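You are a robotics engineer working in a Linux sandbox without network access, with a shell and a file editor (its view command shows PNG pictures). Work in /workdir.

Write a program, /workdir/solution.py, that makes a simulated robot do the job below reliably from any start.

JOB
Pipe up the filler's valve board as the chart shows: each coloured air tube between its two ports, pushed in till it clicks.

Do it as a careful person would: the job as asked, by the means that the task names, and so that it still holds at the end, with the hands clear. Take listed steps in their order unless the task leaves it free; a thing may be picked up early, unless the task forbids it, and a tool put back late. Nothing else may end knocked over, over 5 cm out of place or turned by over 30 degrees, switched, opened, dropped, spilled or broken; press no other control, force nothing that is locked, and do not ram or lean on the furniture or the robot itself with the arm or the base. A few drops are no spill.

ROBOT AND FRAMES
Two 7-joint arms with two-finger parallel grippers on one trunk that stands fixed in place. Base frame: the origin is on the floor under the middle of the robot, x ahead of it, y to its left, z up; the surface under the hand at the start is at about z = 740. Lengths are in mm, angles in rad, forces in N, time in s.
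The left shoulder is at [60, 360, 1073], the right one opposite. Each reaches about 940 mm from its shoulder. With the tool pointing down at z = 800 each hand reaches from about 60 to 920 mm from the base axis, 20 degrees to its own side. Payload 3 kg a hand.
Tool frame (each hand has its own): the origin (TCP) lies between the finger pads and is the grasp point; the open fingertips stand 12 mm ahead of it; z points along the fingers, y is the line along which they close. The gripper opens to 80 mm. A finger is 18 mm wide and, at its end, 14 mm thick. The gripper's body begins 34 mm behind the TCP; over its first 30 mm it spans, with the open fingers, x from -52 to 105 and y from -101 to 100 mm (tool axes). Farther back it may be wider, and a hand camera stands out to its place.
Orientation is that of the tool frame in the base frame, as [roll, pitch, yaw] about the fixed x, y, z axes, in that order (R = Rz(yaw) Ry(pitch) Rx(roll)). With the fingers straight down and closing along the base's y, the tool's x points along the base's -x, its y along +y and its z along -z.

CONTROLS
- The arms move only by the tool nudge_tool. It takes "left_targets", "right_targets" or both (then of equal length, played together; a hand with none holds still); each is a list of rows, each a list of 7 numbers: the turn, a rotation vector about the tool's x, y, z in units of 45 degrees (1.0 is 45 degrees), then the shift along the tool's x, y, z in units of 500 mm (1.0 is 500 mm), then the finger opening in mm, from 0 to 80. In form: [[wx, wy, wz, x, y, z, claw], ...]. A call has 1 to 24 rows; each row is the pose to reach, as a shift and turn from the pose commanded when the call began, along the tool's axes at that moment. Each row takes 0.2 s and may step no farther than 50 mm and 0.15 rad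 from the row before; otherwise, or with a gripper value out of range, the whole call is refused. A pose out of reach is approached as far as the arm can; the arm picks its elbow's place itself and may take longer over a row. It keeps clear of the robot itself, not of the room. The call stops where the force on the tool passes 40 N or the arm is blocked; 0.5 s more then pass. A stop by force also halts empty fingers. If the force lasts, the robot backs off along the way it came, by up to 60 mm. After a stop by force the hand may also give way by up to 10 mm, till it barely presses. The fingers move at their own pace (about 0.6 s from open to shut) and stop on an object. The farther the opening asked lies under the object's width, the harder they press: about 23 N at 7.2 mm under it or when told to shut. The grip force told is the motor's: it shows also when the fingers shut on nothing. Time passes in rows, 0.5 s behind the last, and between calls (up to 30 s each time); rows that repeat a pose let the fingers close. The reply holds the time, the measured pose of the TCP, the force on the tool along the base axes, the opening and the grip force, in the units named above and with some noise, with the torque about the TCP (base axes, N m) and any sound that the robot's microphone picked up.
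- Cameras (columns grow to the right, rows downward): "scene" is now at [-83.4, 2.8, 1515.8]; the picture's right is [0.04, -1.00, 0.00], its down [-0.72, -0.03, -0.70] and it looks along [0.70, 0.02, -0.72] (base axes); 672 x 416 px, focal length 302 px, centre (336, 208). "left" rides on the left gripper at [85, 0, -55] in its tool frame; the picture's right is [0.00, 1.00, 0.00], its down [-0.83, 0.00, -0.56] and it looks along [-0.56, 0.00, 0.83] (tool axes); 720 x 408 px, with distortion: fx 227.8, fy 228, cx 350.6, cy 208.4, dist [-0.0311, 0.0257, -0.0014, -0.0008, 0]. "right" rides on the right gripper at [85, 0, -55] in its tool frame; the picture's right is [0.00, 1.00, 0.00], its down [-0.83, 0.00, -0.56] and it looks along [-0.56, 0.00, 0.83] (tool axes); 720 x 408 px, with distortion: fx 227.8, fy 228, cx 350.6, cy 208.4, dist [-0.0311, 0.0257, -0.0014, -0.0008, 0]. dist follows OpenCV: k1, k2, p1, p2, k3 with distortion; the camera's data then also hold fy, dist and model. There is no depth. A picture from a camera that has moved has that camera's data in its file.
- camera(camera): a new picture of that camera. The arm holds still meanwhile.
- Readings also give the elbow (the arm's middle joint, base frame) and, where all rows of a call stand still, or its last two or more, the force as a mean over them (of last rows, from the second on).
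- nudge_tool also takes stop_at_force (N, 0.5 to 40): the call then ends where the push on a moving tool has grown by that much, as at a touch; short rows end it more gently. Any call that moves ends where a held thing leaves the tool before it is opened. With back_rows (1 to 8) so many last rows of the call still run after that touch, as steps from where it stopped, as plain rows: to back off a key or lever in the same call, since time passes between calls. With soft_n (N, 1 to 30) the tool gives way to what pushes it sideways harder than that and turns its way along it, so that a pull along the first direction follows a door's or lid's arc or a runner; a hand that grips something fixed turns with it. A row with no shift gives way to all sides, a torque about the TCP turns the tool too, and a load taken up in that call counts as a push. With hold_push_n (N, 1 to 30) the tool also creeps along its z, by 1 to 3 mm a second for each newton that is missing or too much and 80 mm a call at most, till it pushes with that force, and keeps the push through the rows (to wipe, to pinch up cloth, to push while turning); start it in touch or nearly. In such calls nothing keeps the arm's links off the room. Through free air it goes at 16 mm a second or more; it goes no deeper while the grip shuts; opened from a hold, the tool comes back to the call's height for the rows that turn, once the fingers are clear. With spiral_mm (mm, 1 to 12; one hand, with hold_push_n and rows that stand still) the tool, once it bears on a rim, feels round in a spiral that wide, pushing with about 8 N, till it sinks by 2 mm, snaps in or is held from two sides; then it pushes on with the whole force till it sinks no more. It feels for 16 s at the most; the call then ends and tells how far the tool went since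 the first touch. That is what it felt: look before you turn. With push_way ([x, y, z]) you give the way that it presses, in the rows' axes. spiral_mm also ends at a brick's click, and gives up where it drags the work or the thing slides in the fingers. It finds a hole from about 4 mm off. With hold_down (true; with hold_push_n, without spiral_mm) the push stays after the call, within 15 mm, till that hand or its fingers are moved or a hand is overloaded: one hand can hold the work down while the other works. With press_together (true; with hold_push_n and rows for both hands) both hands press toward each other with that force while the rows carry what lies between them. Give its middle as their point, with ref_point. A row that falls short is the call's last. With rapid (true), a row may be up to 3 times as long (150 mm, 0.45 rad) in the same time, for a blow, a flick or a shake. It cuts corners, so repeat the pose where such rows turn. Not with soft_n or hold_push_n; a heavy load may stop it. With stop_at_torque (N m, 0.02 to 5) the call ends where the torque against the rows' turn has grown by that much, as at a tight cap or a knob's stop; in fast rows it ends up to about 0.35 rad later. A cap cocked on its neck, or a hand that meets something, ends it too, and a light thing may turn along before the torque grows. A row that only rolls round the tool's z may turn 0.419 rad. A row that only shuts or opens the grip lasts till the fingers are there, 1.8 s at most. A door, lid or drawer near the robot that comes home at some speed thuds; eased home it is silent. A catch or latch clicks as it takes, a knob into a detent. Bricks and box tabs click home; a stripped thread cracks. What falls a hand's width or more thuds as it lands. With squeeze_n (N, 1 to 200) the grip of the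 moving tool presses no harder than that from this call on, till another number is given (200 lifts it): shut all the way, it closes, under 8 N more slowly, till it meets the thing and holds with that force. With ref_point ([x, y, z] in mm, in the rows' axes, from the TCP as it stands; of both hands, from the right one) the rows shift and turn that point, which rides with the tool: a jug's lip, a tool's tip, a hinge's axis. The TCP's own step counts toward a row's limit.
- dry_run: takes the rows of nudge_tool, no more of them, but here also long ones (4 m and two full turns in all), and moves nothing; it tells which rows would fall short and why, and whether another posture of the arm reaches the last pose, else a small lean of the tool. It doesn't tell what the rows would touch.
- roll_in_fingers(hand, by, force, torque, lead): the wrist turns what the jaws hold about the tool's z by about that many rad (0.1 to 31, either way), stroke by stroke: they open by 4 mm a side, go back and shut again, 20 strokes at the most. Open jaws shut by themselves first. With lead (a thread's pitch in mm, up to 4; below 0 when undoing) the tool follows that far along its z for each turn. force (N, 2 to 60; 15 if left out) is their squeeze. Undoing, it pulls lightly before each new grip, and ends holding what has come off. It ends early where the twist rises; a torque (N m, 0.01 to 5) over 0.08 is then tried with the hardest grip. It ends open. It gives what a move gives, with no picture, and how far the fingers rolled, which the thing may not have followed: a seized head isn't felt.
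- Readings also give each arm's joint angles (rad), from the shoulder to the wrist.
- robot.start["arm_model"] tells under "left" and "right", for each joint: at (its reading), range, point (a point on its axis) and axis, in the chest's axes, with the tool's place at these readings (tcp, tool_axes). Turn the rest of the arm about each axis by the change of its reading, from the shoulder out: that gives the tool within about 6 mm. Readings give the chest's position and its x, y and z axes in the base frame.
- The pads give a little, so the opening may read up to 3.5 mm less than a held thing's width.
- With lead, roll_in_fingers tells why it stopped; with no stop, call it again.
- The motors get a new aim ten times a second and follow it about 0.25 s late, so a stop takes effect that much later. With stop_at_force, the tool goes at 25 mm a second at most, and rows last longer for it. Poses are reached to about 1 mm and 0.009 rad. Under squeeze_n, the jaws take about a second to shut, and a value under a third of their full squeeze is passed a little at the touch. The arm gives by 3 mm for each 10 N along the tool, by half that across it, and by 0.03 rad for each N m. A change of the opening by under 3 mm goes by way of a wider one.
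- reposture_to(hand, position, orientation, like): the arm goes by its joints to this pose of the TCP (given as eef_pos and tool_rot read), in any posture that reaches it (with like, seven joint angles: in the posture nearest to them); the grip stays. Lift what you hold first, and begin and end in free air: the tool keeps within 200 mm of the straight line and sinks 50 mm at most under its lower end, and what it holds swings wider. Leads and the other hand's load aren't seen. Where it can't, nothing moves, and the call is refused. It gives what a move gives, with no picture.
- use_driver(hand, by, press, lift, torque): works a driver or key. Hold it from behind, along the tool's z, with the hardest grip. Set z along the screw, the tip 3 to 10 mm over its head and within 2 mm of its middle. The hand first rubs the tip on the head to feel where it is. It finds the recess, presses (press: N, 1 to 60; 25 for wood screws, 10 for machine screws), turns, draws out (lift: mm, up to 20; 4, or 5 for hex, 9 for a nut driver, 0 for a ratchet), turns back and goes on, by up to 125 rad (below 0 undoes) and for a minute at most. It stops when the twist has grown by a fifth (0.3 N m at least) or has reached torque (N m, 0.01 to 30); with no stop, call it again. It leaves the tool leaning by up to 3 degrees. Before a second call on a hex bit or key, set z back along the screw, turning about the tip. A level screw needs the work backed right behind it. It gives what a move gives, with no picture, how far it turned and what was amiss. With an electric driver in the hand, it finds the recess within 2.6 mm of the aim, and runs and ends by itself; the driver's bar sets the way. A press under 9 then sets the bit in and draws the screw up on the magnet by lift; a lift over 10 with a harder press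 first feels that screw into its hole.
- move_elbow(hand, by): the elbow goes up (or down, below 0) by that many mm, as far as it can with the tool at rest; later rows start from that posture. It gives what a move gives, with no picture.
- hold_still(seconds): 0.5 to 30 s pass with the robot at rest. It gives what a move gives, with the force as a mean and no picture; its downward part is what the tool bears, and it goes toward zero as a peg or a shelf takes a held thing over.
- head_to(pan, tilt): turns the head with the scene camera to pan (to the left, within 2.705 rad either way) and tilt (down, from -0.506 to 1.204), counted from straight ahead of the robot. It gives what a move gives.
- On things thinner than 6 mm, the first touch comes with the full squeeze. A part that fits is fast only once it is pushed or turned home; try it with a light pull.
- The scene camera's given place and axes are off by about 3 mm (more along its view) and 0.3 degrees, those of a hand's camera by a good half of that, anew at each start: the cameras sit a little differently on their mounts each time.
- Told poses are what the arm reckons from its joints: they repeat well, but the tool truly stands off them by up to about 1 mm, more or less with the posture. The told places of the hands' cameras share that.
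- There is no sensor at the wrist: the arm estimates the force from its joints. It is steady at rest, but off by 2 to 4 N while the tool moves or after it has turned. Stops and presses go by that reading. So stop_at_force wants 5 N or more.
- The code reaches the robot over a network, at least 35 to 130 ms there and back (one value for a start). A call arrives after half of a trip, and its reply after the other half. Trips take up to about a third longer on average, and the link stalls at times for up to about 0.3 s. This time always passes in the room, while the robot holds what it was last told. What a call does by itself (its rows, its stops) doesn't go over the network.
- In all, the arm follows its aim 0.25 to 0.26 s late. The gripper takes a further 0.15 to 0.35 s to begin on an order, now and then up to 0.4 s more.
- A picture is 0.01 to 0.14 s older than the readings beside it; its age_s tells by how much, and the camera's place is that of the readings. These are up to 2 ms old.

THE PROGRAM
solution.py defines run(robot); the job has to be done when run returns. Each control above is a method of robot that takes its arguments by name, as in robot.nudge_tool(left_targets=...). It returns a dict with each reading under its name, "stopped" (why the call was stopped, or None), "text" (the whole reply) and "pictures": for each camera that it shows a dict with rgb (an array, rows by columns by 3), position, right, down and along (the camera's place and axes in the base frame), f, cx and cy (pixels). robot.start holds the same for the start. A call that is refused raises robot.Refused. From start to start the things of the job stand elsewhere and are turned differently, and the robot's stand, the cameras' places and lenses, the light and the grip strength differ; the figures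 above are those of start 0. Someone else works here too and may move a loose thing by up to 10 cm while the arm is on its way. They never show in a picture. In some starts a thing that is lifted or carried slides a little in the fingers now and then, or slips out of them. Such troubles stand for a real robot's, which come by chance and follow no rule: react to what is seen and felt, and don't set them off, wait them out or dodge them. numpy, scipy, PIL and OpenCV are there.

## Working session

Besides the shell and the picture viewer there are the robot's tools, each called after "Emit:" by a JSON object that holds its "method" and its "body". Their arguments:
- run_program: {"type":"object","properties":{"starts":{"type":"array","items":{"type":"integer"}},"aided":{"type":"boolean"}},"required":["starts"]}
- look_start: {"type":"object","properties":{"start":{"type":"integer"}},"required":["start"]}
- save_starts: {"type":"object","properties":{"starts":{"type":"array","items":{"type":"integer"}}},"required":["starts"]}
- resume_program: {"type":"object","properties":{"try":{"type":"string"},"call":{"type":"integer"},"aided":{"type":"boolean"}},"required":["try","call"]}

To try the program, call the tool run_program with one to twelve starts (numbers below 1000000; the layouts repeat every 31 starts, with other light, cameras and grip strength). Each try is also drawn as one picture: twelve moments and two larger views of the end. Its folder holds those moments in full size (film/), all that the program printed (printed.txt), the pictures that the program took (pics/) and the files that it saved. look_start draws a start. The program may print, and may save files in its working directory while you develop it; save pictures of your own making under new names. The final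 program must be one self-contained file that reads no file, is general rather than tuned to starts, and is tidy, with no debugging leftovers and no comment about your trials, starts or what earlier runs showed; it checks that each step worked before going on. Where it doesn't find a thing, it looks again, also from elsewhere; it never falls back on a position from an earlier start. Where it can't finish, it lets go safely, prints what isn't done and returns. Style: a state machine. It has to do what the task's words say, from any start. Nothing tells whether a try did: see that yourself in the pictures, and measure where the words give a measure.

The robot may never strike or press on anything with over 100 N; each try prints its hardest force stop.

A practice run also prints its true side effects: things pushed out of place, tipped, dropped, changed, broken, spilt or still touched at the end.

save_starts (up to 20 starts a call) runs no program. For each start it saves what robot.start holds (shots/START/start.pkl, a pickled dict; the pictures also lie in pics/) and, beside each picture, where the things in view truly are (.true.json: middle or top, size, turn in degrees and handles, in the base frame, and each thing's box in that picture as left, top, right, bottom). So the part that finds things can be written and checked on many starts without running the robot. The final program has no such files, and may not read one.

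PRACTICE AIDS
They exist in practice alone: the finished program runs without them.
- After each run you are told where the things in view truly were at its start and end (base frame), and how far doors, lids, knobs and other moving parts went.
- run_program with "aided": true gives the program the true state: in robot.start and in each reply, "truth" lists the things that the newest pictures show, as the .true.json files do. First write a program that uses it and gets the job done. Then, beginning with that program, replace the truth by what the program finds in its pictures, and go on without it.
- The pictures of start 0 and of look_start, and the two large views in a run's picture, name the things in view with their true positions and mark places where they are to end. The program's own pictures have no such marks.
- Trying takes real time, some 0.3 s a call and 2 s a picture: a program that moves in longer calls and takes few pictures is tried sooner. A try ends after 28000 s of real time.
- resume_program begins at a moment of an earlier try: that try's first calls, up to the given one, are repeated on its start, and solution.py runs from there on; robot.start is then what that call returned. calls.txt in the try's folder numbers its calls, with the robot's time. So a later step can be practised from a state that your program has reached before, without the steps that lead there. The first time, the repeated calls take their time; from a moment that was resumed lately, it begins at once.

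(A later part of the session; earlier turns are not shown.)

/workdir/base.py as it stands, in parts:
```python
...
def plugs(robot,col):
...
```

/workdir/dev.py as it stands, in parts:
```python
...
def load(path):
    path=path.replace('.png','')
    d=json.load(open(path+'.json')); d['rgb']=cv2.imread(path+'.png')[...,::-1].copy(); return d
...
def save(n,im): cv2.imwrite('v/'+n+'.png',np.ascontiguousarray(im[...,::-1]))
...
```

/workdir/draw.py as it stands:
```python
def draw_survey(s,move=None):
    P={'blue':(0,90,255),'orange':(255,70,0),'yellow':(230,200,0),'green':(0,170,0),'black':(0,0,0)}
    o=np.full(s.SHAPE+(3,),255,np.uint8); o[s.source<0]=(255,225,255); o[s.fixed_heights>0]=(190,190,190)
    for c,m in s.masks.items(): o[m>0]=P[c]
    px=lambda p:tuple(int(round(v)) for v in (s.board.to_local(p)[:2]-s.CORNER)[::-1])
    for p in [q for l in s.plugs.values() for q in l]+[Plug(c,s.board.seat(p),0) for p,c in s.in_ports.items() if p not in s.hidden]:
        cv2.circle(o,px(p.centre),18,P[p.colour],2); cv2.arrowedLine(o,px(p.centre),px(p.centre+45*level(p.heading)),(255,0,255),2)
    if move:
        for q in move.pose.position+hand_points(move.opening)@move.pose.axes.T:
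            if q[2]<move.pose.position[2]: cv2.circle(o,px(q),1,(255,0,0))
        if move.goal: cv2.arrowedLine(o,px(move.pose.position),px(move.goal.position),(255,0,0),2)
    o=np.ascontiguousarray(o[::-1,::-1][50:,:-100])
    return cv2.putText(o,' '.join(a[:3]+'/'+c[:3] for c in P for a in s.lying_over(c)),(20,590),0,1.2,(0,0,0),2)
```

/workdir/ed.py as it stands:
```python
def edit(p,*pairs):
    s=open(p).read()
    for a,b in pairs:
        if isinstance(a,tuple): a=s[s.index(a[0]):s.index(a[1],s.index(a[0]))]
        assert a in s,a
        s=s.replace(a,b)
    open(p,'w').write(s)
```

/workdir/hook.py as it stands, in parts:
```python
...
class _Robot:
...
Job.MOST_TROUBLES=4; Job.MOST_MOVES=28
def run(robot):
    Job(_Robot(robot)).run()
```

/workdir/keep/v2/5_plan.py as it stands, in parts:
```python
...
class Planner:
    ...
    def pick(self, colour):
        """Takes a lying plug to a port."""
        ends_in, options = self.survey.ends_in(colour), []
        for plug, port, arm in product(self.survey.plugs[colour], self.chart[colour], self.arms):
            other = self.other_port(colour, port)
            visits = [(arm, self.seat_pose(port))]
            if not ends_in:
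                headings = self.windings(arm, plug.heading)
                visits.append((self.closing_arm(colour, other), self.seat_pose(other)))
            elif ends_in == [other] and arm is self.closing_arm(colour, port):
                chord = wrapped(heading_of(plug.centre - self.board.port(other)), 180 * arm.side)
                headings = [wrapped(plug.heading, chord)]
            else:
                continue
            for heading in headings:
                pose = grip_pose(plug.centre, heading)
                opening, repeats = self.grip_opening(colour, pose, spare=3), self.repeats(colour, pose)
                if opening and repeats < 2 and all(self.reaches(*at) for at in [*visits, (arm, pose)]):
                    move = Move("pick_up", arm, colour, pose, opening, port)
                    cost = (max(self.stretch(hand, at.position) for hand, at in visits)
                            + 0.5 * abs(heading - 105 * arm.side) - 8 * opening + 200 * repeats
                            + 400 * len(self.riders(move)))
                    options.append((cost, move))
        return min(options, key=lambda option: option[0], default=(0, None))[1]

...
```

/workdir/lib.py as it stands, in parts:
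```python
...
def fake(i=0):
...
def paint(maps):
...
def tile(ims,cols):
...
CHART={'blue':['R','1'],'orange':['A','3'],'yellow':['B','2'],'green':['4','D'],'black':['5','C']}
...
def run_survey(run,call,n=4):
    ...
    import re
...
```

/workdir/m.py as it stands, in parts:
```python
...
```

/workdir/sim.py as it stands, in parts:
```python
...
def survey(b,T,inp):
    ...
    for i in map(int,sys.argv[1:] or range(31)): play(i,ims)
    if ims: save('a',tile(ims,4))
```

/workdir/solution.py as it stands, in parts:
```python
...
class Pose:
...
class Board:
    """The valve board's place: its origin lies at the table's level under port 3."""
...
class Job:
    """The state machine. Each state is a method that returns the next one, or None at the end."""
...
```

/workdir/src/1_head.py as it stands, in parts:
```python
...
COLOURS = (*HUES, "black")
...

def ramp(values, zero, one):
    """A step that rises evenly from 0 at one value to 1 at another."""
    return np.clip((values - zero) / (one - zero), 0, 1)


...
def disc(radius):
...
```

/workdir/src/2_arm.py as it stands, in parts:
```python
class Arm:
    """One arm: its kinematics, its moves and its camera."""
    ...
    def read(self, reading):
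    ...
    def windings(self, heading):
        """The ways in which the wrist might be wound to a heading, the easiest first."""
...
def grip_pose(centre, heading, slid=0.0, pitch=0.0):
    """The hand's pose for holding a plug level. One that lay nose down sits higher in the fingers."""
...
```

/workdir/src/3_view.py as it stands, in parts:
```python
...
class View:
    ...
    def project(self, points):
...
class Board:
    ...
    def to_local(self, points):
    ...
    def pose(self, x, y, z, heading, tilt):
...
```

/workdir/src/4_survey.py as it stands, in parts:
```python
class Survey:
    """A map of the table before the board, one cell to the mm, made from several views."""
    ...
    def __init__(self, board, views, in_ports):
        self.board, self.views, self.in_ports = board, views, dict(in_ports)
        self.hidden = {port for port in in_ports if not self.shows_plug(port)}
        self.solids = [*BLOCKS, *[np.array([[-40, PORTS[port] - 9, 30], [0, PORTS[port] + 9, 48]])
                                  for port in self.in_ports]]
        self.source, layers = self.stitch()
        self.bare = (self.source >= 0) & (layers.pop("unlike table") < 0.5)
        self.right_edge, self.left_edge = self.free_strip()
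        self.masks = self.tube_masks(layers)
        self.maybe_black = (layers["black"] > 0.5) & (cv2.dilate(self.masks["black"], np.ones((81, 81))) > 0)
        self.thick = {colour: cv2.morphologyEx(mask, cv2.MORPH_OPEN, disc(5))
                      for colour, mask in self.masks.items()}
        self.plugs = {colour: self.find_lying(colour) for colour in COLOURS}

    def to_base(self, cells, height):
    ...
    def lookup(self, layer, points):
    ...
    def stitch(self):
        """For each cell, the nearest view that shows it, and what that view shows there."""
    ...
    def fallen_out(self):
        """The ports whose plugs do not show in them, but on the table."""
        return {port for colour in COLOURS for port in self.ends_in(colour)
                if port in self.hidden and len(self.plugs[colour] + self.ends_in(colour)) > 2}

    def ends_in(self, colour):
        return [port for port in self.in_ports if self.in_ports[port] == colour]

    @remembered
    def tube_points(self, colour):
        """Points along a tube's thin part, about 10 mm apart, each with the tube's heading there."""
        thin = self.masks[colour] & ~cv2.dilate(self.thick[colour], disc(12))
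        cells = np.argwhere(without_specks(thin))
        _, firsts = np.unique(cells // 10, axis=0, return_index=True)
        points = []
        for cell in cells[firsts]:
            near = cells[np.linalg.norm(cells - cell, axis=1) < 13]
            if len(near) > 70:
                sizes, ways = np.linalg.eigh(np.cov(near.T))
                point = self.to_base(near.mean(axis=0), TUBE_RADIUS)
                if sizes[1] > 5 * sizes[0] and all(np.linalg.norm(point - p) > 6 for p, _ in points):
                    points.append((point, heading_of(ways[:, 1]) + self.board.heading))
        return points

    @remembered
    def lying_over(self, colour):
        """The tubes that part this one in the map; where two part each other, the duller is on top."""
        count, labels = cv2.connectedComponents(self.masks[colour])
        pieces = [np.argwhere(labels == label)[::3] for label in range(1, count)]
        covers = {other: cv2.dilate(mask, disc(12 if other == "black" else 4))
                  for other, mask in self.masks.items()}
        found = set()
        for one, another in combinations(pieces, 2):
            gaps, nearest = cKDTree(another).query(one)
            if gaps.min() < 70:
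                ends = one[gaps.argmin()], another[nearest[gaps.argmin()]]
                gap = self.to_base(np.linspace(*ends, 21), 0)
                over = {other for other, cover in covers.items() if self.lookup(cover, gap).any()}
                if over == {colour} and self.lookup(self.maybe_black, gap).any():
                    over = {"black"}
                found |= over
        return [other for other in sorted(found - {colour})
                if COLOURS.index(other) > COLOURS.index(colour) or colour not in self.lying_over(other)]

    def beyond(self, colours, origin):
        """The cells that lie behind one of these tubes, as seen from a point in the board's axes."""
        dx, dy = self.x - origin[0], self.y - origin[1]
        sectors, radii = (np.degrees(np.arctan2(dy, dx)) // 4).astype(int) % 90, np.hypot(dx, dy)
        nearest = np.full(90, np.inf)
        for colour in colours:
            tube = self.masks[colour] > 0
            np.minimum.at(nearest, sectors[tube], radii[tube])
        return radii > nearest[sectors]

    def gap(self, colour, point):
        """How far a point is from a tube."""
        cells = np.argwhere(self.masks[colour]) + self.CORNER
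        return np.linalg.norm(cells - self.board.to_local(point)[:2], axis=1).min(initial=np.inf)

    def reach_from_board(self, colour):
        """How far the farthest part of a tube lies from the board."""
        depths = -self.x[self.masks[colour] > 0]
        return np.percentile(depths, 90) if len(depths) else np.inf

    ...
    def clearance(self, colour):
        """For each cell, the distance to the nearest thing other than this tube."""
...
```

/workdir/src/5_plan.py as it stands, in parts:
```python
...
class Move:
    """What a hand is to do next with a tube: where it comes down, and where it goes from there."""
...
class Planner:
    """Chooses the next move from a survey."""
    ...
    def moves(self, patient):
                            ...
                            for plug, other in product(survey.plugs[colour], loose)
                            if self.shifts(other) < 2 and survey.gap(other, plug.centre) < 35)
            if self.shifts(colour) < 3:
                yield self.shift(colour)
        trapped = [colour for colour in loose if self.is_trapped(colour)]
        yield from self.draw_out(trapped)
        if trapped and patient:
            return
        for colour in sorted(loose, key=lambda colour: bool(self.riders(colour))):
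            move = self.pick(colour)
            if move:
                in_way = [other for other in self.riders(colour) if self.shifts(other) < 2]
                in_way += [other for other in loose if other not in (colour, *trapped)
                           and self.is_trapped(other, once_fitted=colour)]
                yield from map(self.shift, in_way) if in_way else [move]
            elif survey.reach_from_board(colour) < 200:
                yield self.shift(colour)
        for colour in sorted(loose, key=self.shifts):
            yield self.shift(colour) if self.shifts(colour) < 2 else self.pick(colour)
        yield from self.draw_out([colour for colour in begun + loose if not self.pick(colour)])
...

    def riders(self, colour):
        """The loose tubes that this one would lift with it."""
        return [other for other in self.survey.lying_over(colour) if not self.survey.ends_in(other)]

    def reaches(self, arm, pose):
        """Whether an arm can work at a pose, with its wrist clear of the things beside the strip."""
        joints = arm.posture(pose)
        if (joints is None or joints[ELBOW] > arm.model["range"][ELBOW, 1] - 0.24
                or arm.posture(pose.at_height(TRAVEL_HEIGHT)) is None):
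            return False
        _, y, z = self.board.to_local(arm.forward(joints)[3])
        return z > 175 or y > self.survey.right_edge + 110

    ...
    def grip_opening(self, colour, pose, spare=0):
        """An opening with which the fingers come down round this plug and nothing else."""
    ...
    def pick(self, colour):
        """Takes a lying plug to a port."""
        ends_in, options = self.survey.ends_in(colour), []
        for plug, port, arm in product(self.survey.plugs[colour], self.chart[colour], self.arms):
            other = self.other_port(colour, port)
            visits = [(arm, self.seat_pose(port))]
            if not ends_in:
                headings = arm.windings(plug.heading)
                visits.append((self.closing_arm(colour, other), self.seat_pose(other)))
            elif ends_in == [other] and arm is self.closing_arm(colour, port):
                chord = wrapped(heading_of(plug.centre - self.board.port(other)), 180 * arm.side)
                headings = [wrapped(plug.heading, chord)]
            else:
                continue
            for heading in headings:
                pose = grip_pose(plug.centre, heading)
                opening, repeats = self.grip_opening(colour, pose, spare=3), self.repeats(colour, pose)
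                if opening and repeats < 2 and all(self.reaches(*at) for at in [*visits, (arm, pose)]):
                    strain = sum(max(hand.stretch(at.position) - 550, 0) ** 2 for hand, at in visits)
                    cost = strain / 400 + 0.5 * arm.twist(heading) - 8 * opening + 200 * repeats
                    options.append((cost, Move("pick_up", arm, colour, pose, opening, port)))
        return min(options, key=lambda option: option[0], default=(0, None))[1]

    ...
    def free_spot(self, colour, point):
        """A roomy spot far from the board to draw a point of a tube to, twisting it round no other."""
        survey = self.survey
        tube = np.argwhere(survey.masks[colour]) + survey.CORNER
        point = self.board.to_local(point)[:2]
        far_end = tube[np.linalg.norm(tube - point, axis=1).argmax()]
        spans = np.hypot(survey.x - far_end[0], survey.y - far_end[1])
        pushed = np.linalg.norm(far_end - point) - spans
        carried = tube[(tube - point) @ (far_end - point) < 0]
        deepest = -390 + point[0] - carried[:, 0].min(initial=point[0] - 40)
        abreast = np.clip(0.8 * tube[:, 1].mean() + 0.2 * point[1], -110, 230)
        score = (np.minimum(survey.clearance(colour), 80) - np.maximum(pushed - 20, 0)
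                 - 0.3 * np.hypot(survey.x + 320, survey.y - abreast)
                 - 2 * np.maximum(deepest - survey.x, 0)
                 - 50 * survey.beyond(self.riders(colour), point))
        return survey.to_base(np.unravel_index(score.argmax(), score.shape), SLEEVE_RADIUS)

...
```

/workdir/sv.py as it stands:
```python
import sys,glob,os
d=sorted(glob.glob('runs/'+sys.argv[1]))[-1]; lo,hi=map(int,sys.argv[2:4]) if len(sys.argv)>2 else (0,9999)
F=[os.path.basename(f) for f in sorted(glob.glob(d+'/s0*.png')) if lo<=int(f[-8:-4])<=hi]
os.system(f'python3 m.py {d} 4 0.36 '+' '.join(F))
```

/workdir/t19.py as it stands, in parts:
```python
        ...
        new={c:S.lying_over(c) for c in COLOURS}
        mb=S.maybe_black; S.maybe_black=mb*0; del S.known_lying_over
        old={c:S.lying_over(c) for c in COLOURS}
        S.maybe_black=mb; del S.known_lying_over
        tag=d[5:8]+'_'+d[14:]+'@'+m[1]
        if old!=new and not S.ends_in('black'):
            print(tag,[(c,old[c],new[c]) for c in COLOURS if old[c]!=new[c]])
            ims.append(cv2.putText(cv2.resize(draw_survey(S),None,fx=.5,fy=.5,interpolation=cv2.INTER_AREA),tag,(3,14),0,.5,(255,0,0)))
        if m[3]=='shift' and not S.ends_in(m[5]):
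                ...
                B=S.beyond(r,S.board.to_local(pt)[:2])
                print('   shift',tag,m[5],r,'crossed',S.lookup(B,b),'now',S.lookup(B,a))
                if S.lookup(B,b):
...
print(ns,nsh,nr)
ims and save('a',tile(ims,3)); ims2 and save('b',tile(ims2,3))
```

View /workdir/v/a.png

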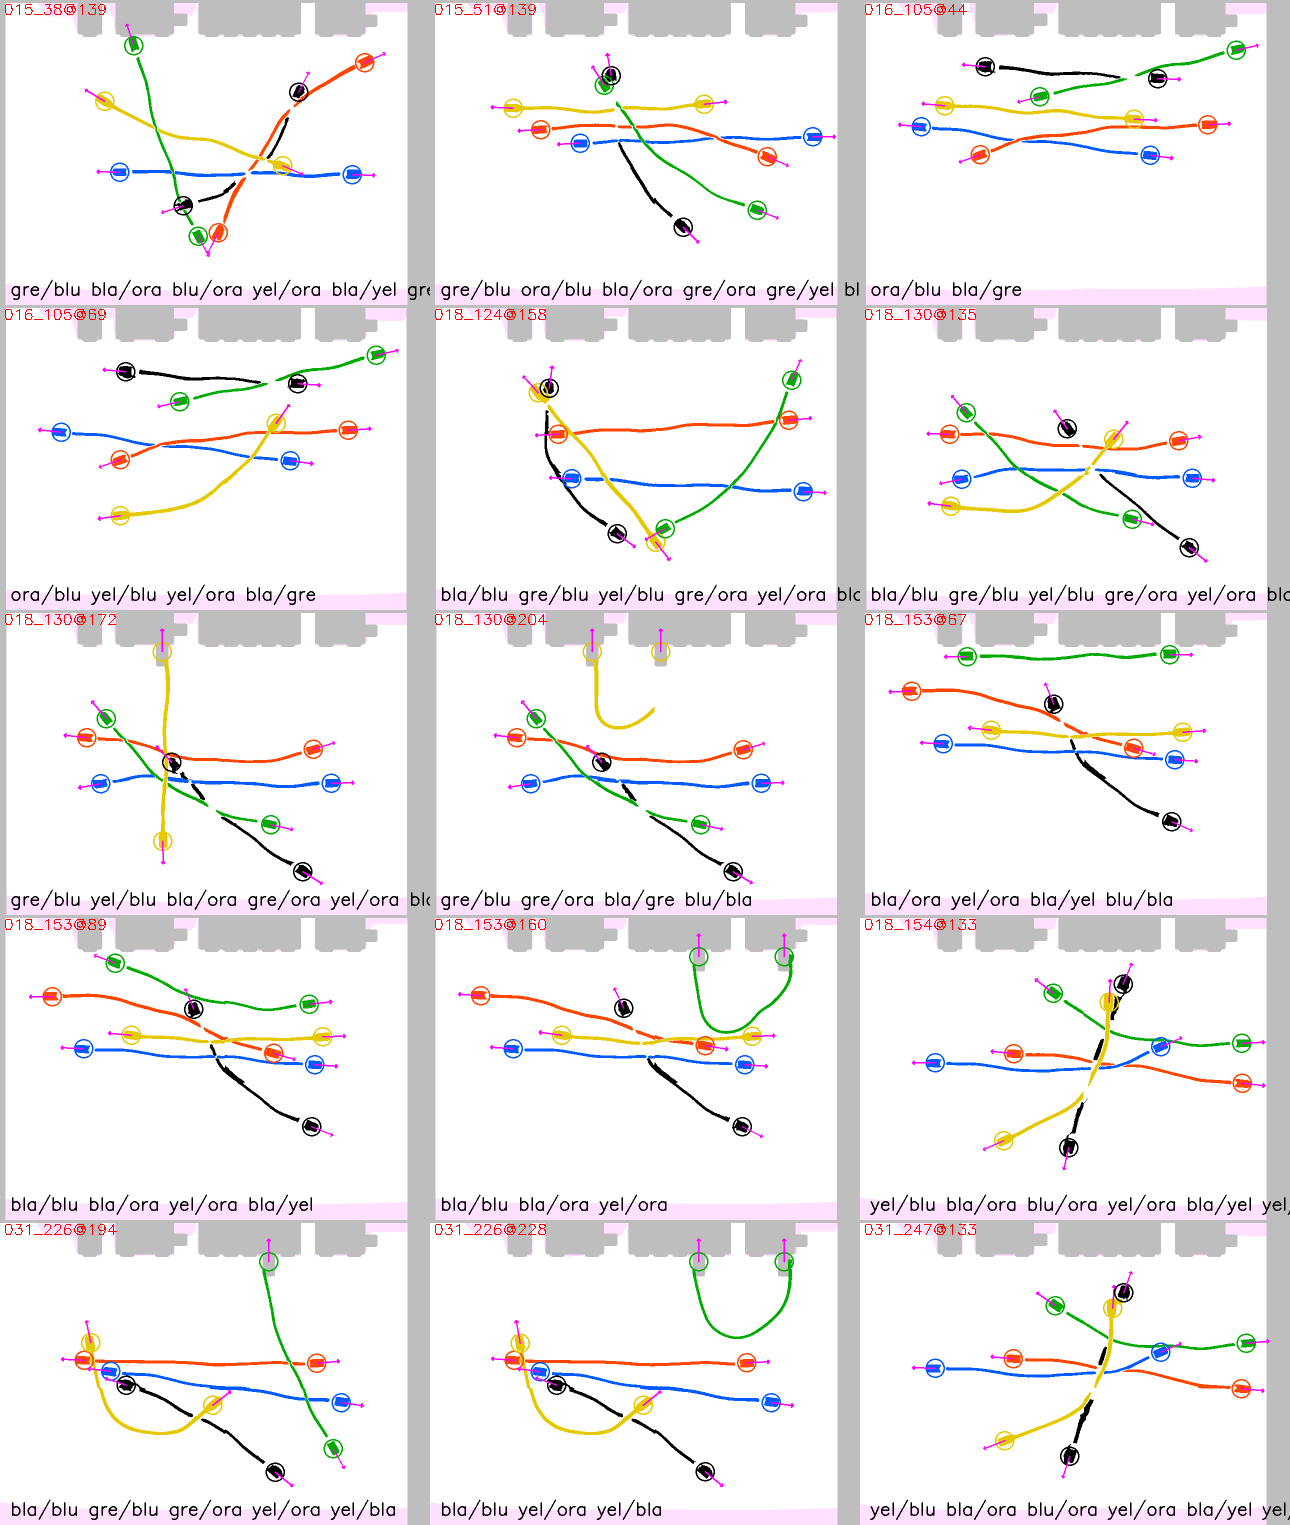

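View /workdir/v/b.png

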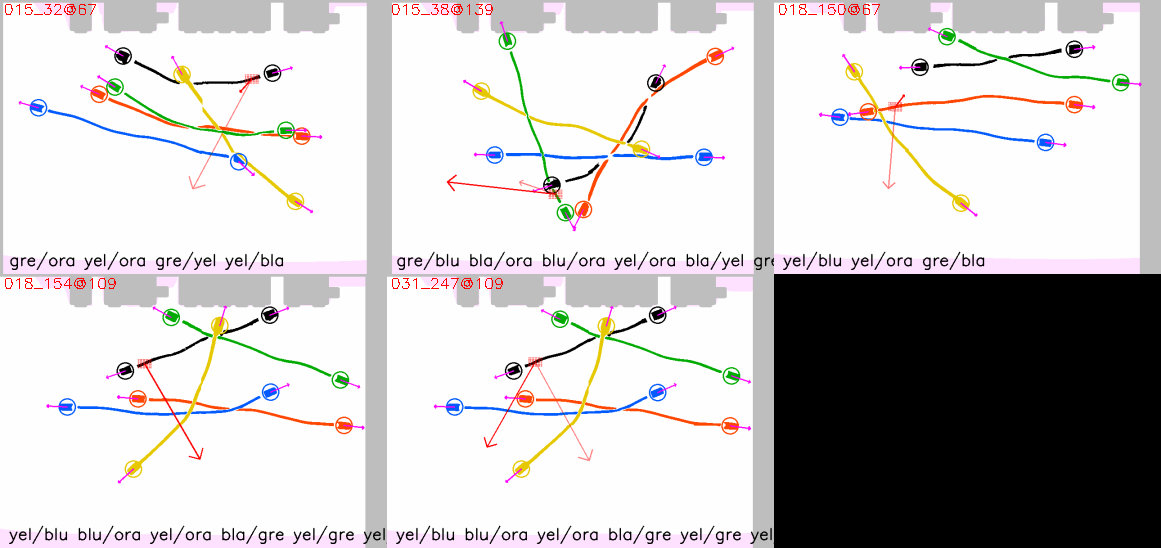

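```bash
cd /workdir && python3 - <<'EOF'
from ed import edit
edit('src/4_survey.py',
("        self.maybe_black = (layers[\"black\"] > 0.5) & (cv2.dilate(self.masks[\"black\"], np.ones((81, 81))) > 0)\n",""),
(("    @remembered\n    def lying_over","    def beyond("),'''    @remembered
    def partings(self, colour):
        """The gaps in a tube's trace, as rows of points, each with a tube that runs through it."""
        count, labels = cv2.connectedComponents(self.masks[colour])
        pieces = [np.argwhere(labels == label)[::3] for label in range(1, count)]
        found = []
        for one, another in combinations(pieces, 2):
            widths, nearest = cKDTree(another).query(one)
            if widths.min() < 70:
                ends = one[widths.argmin()], another[nearest[widths.argmin()]]
                gap = self.to_base(np.linspace(*ends, 21), 0)
                away = {other: self.gap(other, gap) for other in COLOURS if other != colour}
                over = [other for other in away if away[other] < (12.5 if other == "black" else 4.5)]
                at_ferrule = self.lookup(cv2.dilate(self.thick[colour], disc(4)), gap).any()
                # Beside other tubes, black is often missing from the map.
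                if not over and not at_ferrule and away.get("black", np.inf) < 40:
                    over = ["black"]
                found += [(other, gap) for other in over]
        return found

    @remembered
    def lying_over(self, colour):
        """The tubes that lie on this one, and where. Of two that part each other, the duller is on top."""
        crossings = {}
        for other, gap in self.partings(colour):
            mutual = any(parter == colour and least_distance(gap, its_gap) < 15
                         for parter, its_gap in self.partings(other))
            if not mutual or COLOURS.index(other) > COLOURS.index(colour):
                crossings.setdefault(other, []).append(gap.mean(axis=0))
        return crossings

'''),
(("    def gap(self, colour, point):","    def reach_from_board"),'''    def gap(self, colour, points):
        """How near one or more points come to a tube."""
        return self.lookup(self.distances(colour), points).min()

    @remembered
    def distances(self, colour):
        return cv2.distanceTransform(1 - self.masks[colour], cv2.DIST_L2, 5)

'''))
edit('src/1_head.py',("def ramp(",'''def least_distance(points, others):
    return np.min(cKDTree(others).query(points)[0])


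def ramp('''))
edit('src/5_plan.py',
(("    def riders(self","    def reaches("),'''    def riders(self, colour, pick=None):
        """The loose tubes that this one would lift with it.

        Of two that are twisted round each other, one comes free if picked at an end that is on top.
        """
        found = []
        for other, over in self.survey.lying_over(colour).items():
            under = self.survey.lying_over(other).get(colour)
            comes_free = pick and under and (least_distance(pick.pose.position, under)
                                             < least_distance(pick.pose.position, over))
            if not comes_free and not self.survey.ends_in(other):
                found.append(other)
        return found

'''),
("key=lambda colour: bool(self.riders(colour))):","key=lambda colour: bool(self.riders(colour, self.pick(colour)))):"),
("for other in self.riders(colour) if self.shifts","for other in self.riders(colour, move) if self.shifts"),
('''                    options.append((cost, Move("pick_up", arm, colour, pose, opening, port)))
''','''                    move = Move("pick_up", arm, colour, pose, opening, port)
                    options.append((cost + 500 * len(self.riders(colour, move)), move))
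'''),
("""        score = (np.minimum(survey.clearance(colour), 80)""","""        untwisted = ~survey.beyond(self.riders(colour), point) & (survey.x < -240)
        score = (np.minimum(survey.clearance(colour), 80)"""),
("""                 - 2 * np.maximum(deepest - survey.x, 0)
                 - 50 * survey.beyond(self.riders(colour), point))
""","""                 - 2 * np.maximum(deepest - survey.x, 0)
                 + (70 * untwisted if self.riders(colour) else 0))
"""))
s=open('t19.py').read()
s=s.replace('''        mb=S.maybe_black; S.maybe_black=mb*0; del S.known_lying_over
        old={c:S.lying_over(c) for c in COLOURS}
        S.maybe_black=mb; del S.known_lying_over
''','''        new={c:sorted(v) for c,v in new.items()}
        old={c:sorted(S.old_over(c)) for c in COLOURS}
        pairs=lambda D:{a[:3]+'/'+c[:3] for c in D for a in D[c] if not S.ends_in(a) and not S.ends_in(c)}
        old,new=pairs(old),pairs(new)
''').replace("if old!=new and not S.ends_in('black'):","if old!=new:").replace("print(tag,[(c,old[c],new[c]) for c in COLOURS if old[c]!=new[c]])","tag+=' +'+' '.join(new-old)+' -'+' '.join(old-new); print(tag)")
s=s.replace("fx=.5,fy=.5","fx=.42,fy=.42").replace("(3,14),0,.5","(3,14),0,.42").replace("tile(ims,3)","tile(ims,4)").replace("                print('   shift'","                S.lookup(B,b) and print('   shift'")
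s=s.replace("ims=[];","""o=open('keep/v6/4_survey.py').read(); o=o[o.index('    @remembered\\n    def lying_over'):o.index('    def gap(')].replace('lying_over','old_over')
exec('class O:\\n'+o); Survey.old_over=O.old_over
ims=[];""")
open('t19.py','w').write(s)
EOF
python3 t19.py 015 016 018 031
```

```text
   shift 015_32@67 black ['yellow'] crossed True now False
015_32@91 +yel/gre blu/yel gre/bla -
015_32@141 +yel/gre -
015_32@185 +yel/gre blu/gre -
015_32@223 +yel/gre -
015_38@115 +bla/ora -ora/bla
015_38@139 +bla/ora -ora/bla
   shift 015_38@139 +bla/ora -ora/bla green ['black'] crossed True now False
015_51@139 +bla/ora -
015_55@171 +yel/blu -
015_55@204 +yel/blu -
015_55@312 +yel/blu -
015_55@356 +yel/blu -
015_55@387 +yel/blu -
016_105@44 +bla/gre -gre/bla
016_105@69 +bla/gre -gre/bla
016_95@78 +gre/bla -
016_95@110 +gre/bla -
016_99@135 +bla/ora -ora/bla
016_99@239 +bla/ora -
016_99@272 +bla/ora -
018_130@135 +bla/yel bla/ora -
018_130@172 +bla/gre -gre/bla
018_130@204 +bla/gre -gre/bla
018_147@91 +bla/yel -yel/bla
   shift 018_147@91 +bla/yel -yel/bla yellow ['black'] crossed True now False
   shift 018_150@67 orange ['yellow'] crossed True now False
018_153@67 +bla/ora -ora/bla
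018_153@89 +bla/ora -ora/bla
018_153@126 +bla/ora -
018_153@160 +bla/yel bla/ora -
   shift 018_154@109 black ['yellow'] crossed True now False
018_154@133 +bla/yel gre/bla -
031_217@248 +ora/blu -
031_226@107 +bla/yel -yel/bla
   shift 031_226@107 +bla/yel -yel/bla yellow ['black'] crossed True now True
   shift 031_247@109 black ['yellow'] crossed True now False
031_247@133 +bla/yel -
310 68 22
```

View /workdir/v/a.png

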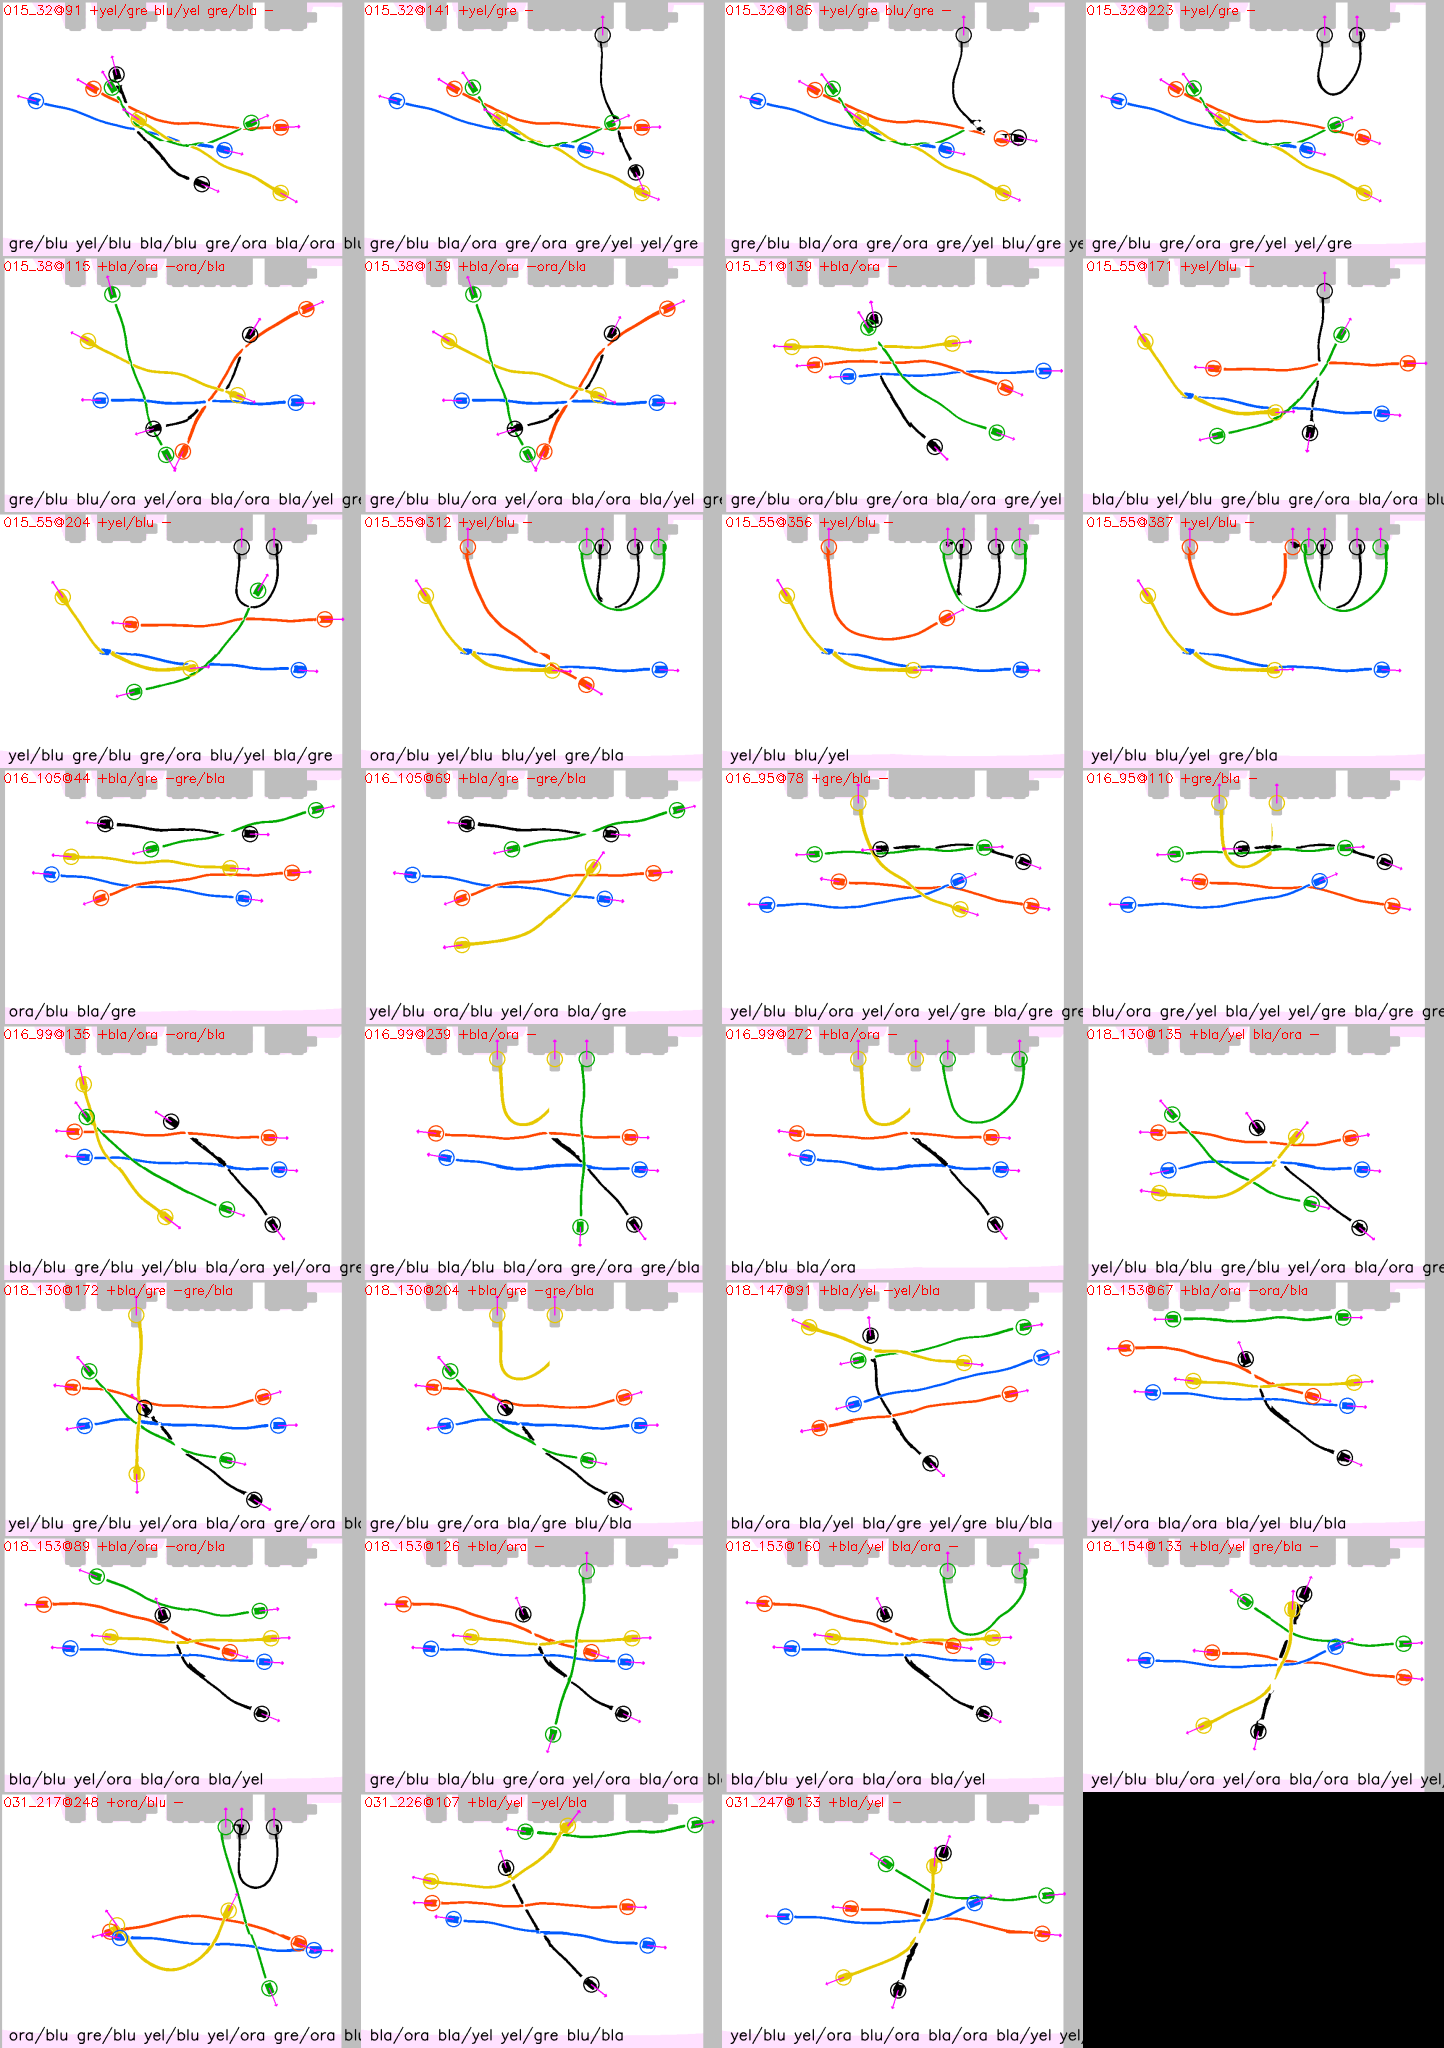

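View /workdir/v/b.png

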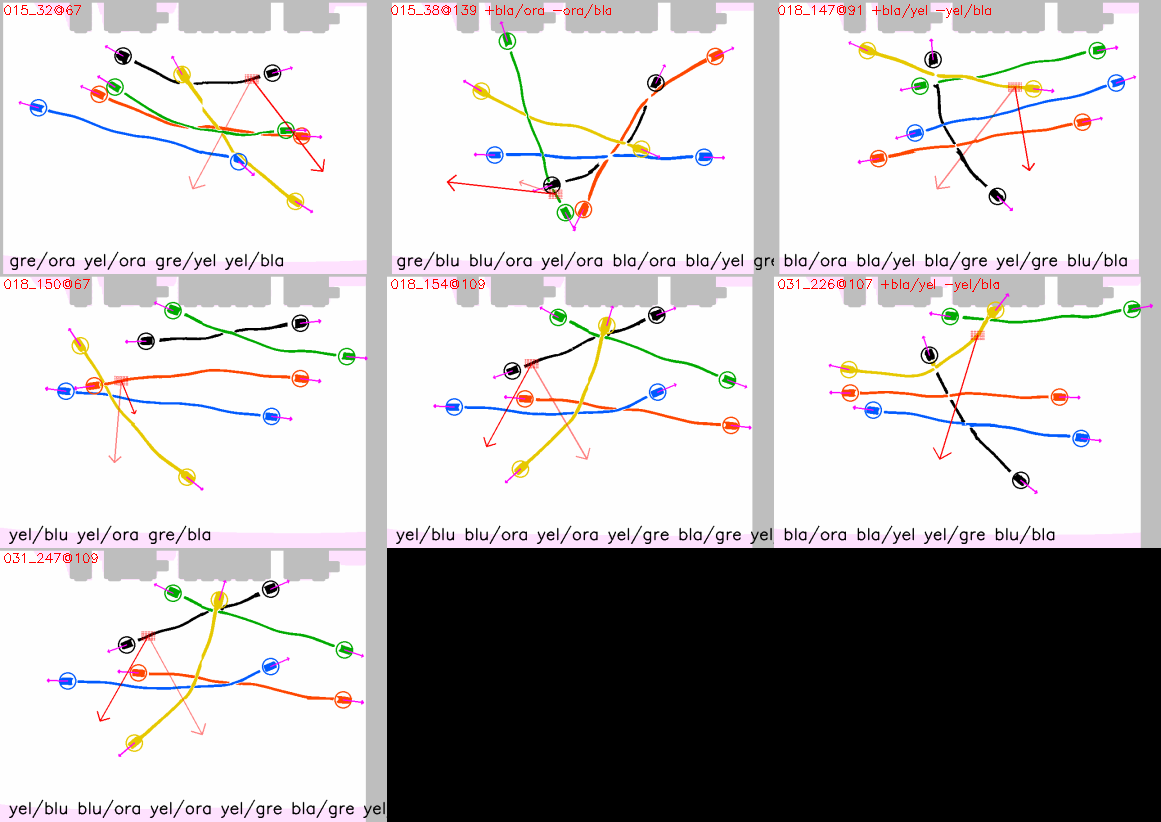

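```bash
cd /workdir && cat > t20.py <<'EOF'
from lib import *
ims=[]
for d,n,c in (('018_start147',91,'yellow'),('031_start226',107,'yellow'),('031_start226',228,'yellow'),('015_start55',387,'yellow')):
    S=run_survey(d,n); print(d,[(o,S.board.to_local(g[[0,-1]])[:,:2].round().tolist()) for o,g in S.partings(c)])
    g=[g for o,g in S.partings(c)+[p for p in S.partings('black') if p[0]==c]][0].mean(0)
    v=S.views[S.lookup(S.source,g)]; u=v.project(g).astype(int); k=(S.board.to_local(g)[:2]-S.CORNER).astype(int)
    ims.append(cv2.resize(cv2.getRectSubPix(v.rgb,(90,90),tuple(map(float,u))),(320,320),interpolation=cv2.INTER_CUBIC))
    ims.append(cv2.resize(cv2.getRectSubPix(paint(S.masks),(100,100),(float(k[1]),float(k[0]))),(320,320),interpolation=0))
save('a',tile(ims,4))
EOF
python3 t20.py
```

```text
018_start147 [('black', [[-98.0, 137.0], [-95.0, 144.0]])]
031_start226 [('black', [[-140.0, 147.0], [-135.0, 146.0]])]
031_start226 []
015_start55 [('blue', [[-268.0, 238.0], [-267.0, 247.0]])]
```

View /workdir/v/a.png

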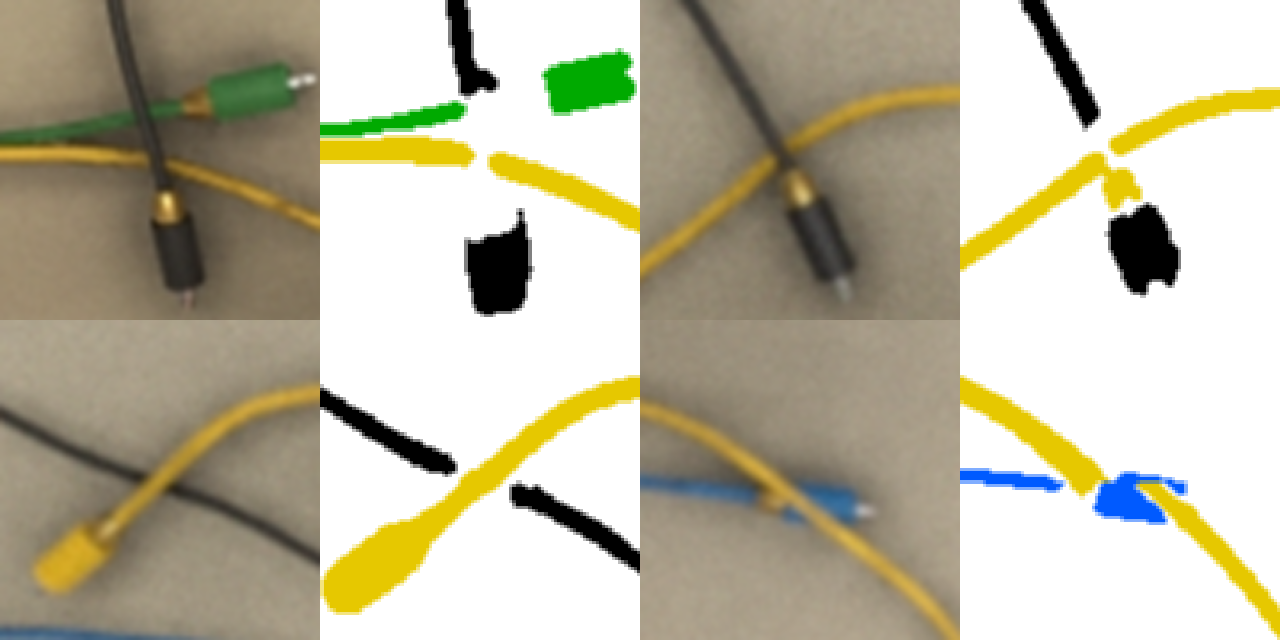

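```bash
cd /workdir && python3 - <<'EOF'
from ed import edit
edit('src/5_plan.py',
("""        untwisted = ~survey.beyond(self.riders(colour), point) & (survey.x < -240)
""","""        open_table = ((survey.x < -240)
                      & (survey.y > survey.right_edge + 130) & (survey.y < survey.left_edge - 130))
        untwisted = open_table & ~survey.beyond(self.riders(colour), point)
"""))
import pickle
st=pickle.load(open('runs/031_start247/state.pkl','rb'))
open('probe6.py','w').write(f'''

def run(robot):
    job=Job(_Robot(robot))
    job.board=Board(np.array({st['board'][0].tolist()}),{float(st['board'][1])}); job.chart={ {k:list(v) for k,v in st['chart'].items()} }
    for a,e in zip(job.arms,{[e.tolist() for e in st['err']]}): a.mount_error=np.array(e); a.opening=float(a.read('grip_width'))
    P=Pose(np.zeros(3),0,0)
    job.tried=[Move(s,None,c,P,0) for s,c in (('rake','green'),('shift','yellow'),('rake','black'),('shift','black'))]
    Job.MOST_MOVES=9
    job.locate_board=job.survey_table
    job.run()
''')
EOF
sed -n 120,126p runs/031_start247/calls.txt; cat src/*.py draw.py hook.py probe6.py > solution.py
```

```text
120 198.6 s nudge_tool
121 200.1 s nudge_tool
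122 201.7 s nudge_tool
123 203.1 s nudge_tool
124 204.8 s nudge_tool
125 206.6 s reposture_to
126 206.7 s camera
```

Emit:
{"method": "resume_program", "body": {"try": "031_start247", "call": 124}}

```text
start 247: the program ran to its end; ended at 449 s after 145 calls; force stops 0; side effects: none; picture: runs/032_start247/film.png
truly, at the start (base frame, mm): blue air tube middle [525.0, 26.0, 745.0]; blue plug middle [532.0, 256.0, 747.0], turned 178.0 degrees; blue plug middle [565.0, -197.0, 747.0], turned 23.0 degrees; orange air tube middle [523.0, -130.0, 743.0]; orange plug middle [549.0, 99.0, 747.0], turned -4.0 degrees; orange plug middle [490.0, -358.0, 747.0], turned 174.0 degrees; yellow air tube middle [677.0, 51.0, 746.0]; yellow plug middle [623.0, 234.0, 747.0], turned -166.0 degrees; yellow plug middle [746.0, -126.0, 749.0], turned 10.0 degrees; green air tube middle [731.0, -166.0, 745.0]; green plug middle [752.0, 33.0, 748.0], turned 173.0 degrees; green plug middle [738.0, -366.0, 747.0], turned 7.0 degrees; black air tube middle [719.0, -40.0, 744.0]; black plug middle [698.0, 129.0, 747.0], turned -178.0 degrees; black plug middle [757.0, -206.0, 747.0], turned 15.0 degrees; cylinder middle [613.0, -440.0, 781.0], turned 90.0 degrees
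truly, at the end (base frame, mm): blue air tube middle [528.0, 26.0, 744.0]; blue plug middle [530.0, 256.0, 748.0], turned 177.0 degrees; blue plug middle [562.0, -200.0, 748.0], turned 15.0 degrees; orange air tube middle [538.0, -128.0, 743.0]; orange plug middle [550.0, 102.0, 748.0], turned 113.0 degrees; orange plug middle [500.0, -355.0, 748.0], turned 29.0 degrees; yellow air tube middle [464.0, -100.0, 747.0]; yellow plug middle [333.0, 37.0, 748.0], turned -137.0 degrees; yellow plug middle [621.0, -196.0, 748.0], turned 69.0 degrees; green air tube middle [486.0, -76.0, 746.0]; green plug middle [398.0, 103.0, 748.0], turned 31.0 degrees; green plug middle [545.0, -267.0, 748.0], turned -163.0 degrees; black air tube middle [590.0, -151.0, 754.0]; black plug middle [468.0, -54.0, 748.0], turned -148.0 degrees; black plug middle [746.0, -171.0, 778.0], turned 90.0 degrees; check valve middle [547.0, -440.0, 763.0], turned 90.0 degrees
Not done: orange into port A, orange into port 3, yellow into port B, yellow into port 2, blue into port R, blue into port 1, green into port 4, green into port D, black into port C
```

```bash
cd /workdir && grep -v "lean" runs/032_start247/log.txt | cut -c1-170; python3 sv.py 032_start247
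```

```text
[9 218] in  hidden  lying 22222 -> pick_up right black 5 [ 678. -122.  756.] h-19 t20 32  cpu 0.5
[25 247]    spot [ 414. -245.  748.]
[26 247]   held [ 2.6  0.2 -8.3] s0.32 w13.9 
[29 254]    snap
[30 255]   pull True [ 741.3 -170.4  785.8] t20 {'snap'}
[46 283] in 5 hidden  lying 22211 -> shift right black None [ 465. -228.  754.] h-160 t0 18 [511. -47. 754.] h-216 t0 cpu 0.1
[71 326] in 5 hidden  lying 22221 -> shift left green None [465.  15. 754.] h115 t0 18 [418.  65. 754.] h115 t0 cpu 0.1
[95 363] in 5 hidden  lying 22220 -> shift right black None [ 571. -114.  754.] h-33 t0 18 [ 581. -204.  754.] h4 t0 cpu 0.0
[120 409] in 5 hidden  lying 22221 -> shift left green None [403.  55. 754.] h124 t0 18 [430.  54. 754.] h124 t0 cpu 0.2
[143 443] in 5 hidden  lying 22221 -> finish cpu 0.0
[145 449]    finish done 1
```

View /workdir/v/a.png

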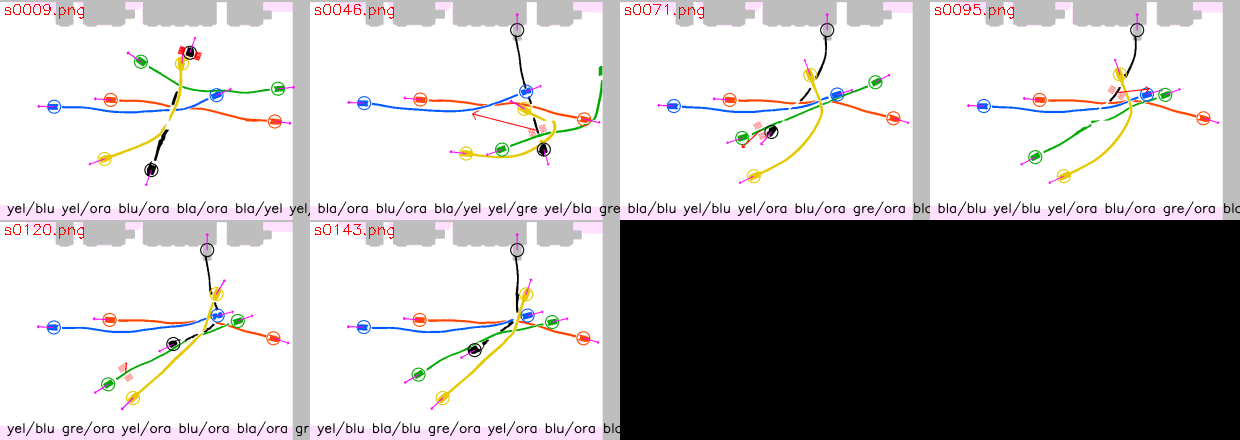

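```bash
cd /workdir && cat > t21.py <<'EOF'
from lib import *
arms=[Arm(fake(),'left'),Arm(fake(),'right')]
ims=[]
for d,n in (('032_start247',9),('031_start247',133),('018_start154',133)):
    S=run_survey(d,n); Pl=Planner(arms,CHART,S,[])
    for c in('yellow','black','green'):
        print(c,'parted',[(o,S.board.to_local(g[[0,-1]])[:,:2].round().astype(int).tolist()) for o,g in S.partings(c)],'over',list(S.lying_over(c)))
    for p in S.plugs['black']:
        print(S.board.to_local(p.centre),p.heading,[(a.name,round(h),Pl.reaches(a,grip_pose(p.centre,h)),Pl.grip_opening('black',grip_pose(p.centre,h),3)) for a in arms for h in a.windings(p.heading)])
    src,L=S.stitch()
    b=np.dstack([L['yellow'],L['black'],L['black']])[::-1,::-1][50:,:-100]
    crop=lambda im:cv2.resize(np.ascontiguousarray(im[100:520,360:570]),None,fx=1.1,fy=1.1)
    ims+=[crop(draw_survey(S)),crop(np.uint8(255*b.clip(0,1)))]
save('a',np.hstack(ims))
EOF
python3 t21.py
```

```text
yellow parted [] over []
black parted [] over []
green parted [] over []
yellow parted [('black', [[-276, 39], [-267, 30]])] over ['black']
black parted [] over []
green parted [('yellow', [[-171, -7], [-169, 3]])] over ['yellow']
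[-403.21   79.83    7.39] 161.25 [('left', 161, np.True_, 32), ('right', -199, np.True_, 32)]
[-76.37 -28.04   7.39] -18.75 [('left', -19, np.True_, 32), ('right', -19, np.True_, 32)]
yellow parted [('black', [[-283, 53], [-272, 42]])] over ['black']
black parted [('yellow', [[-179, 13], [-140, -4]]), ('green', [[-179, 13], [-140, -4]])] over ['yellow', 'green']
green parted [('yellow', [[-161, -1], [-160, 10]])] over ['yellow']
[-395.75   81.69    7.36] 167.0 [('left', 167, np.True_, 32), ('right', -193, np.True_, 32)]
[-69.04 -27.46   7.36] -21.75 [('left', -22, np.True_, None), ('right', -22, np.True_, None)]
```

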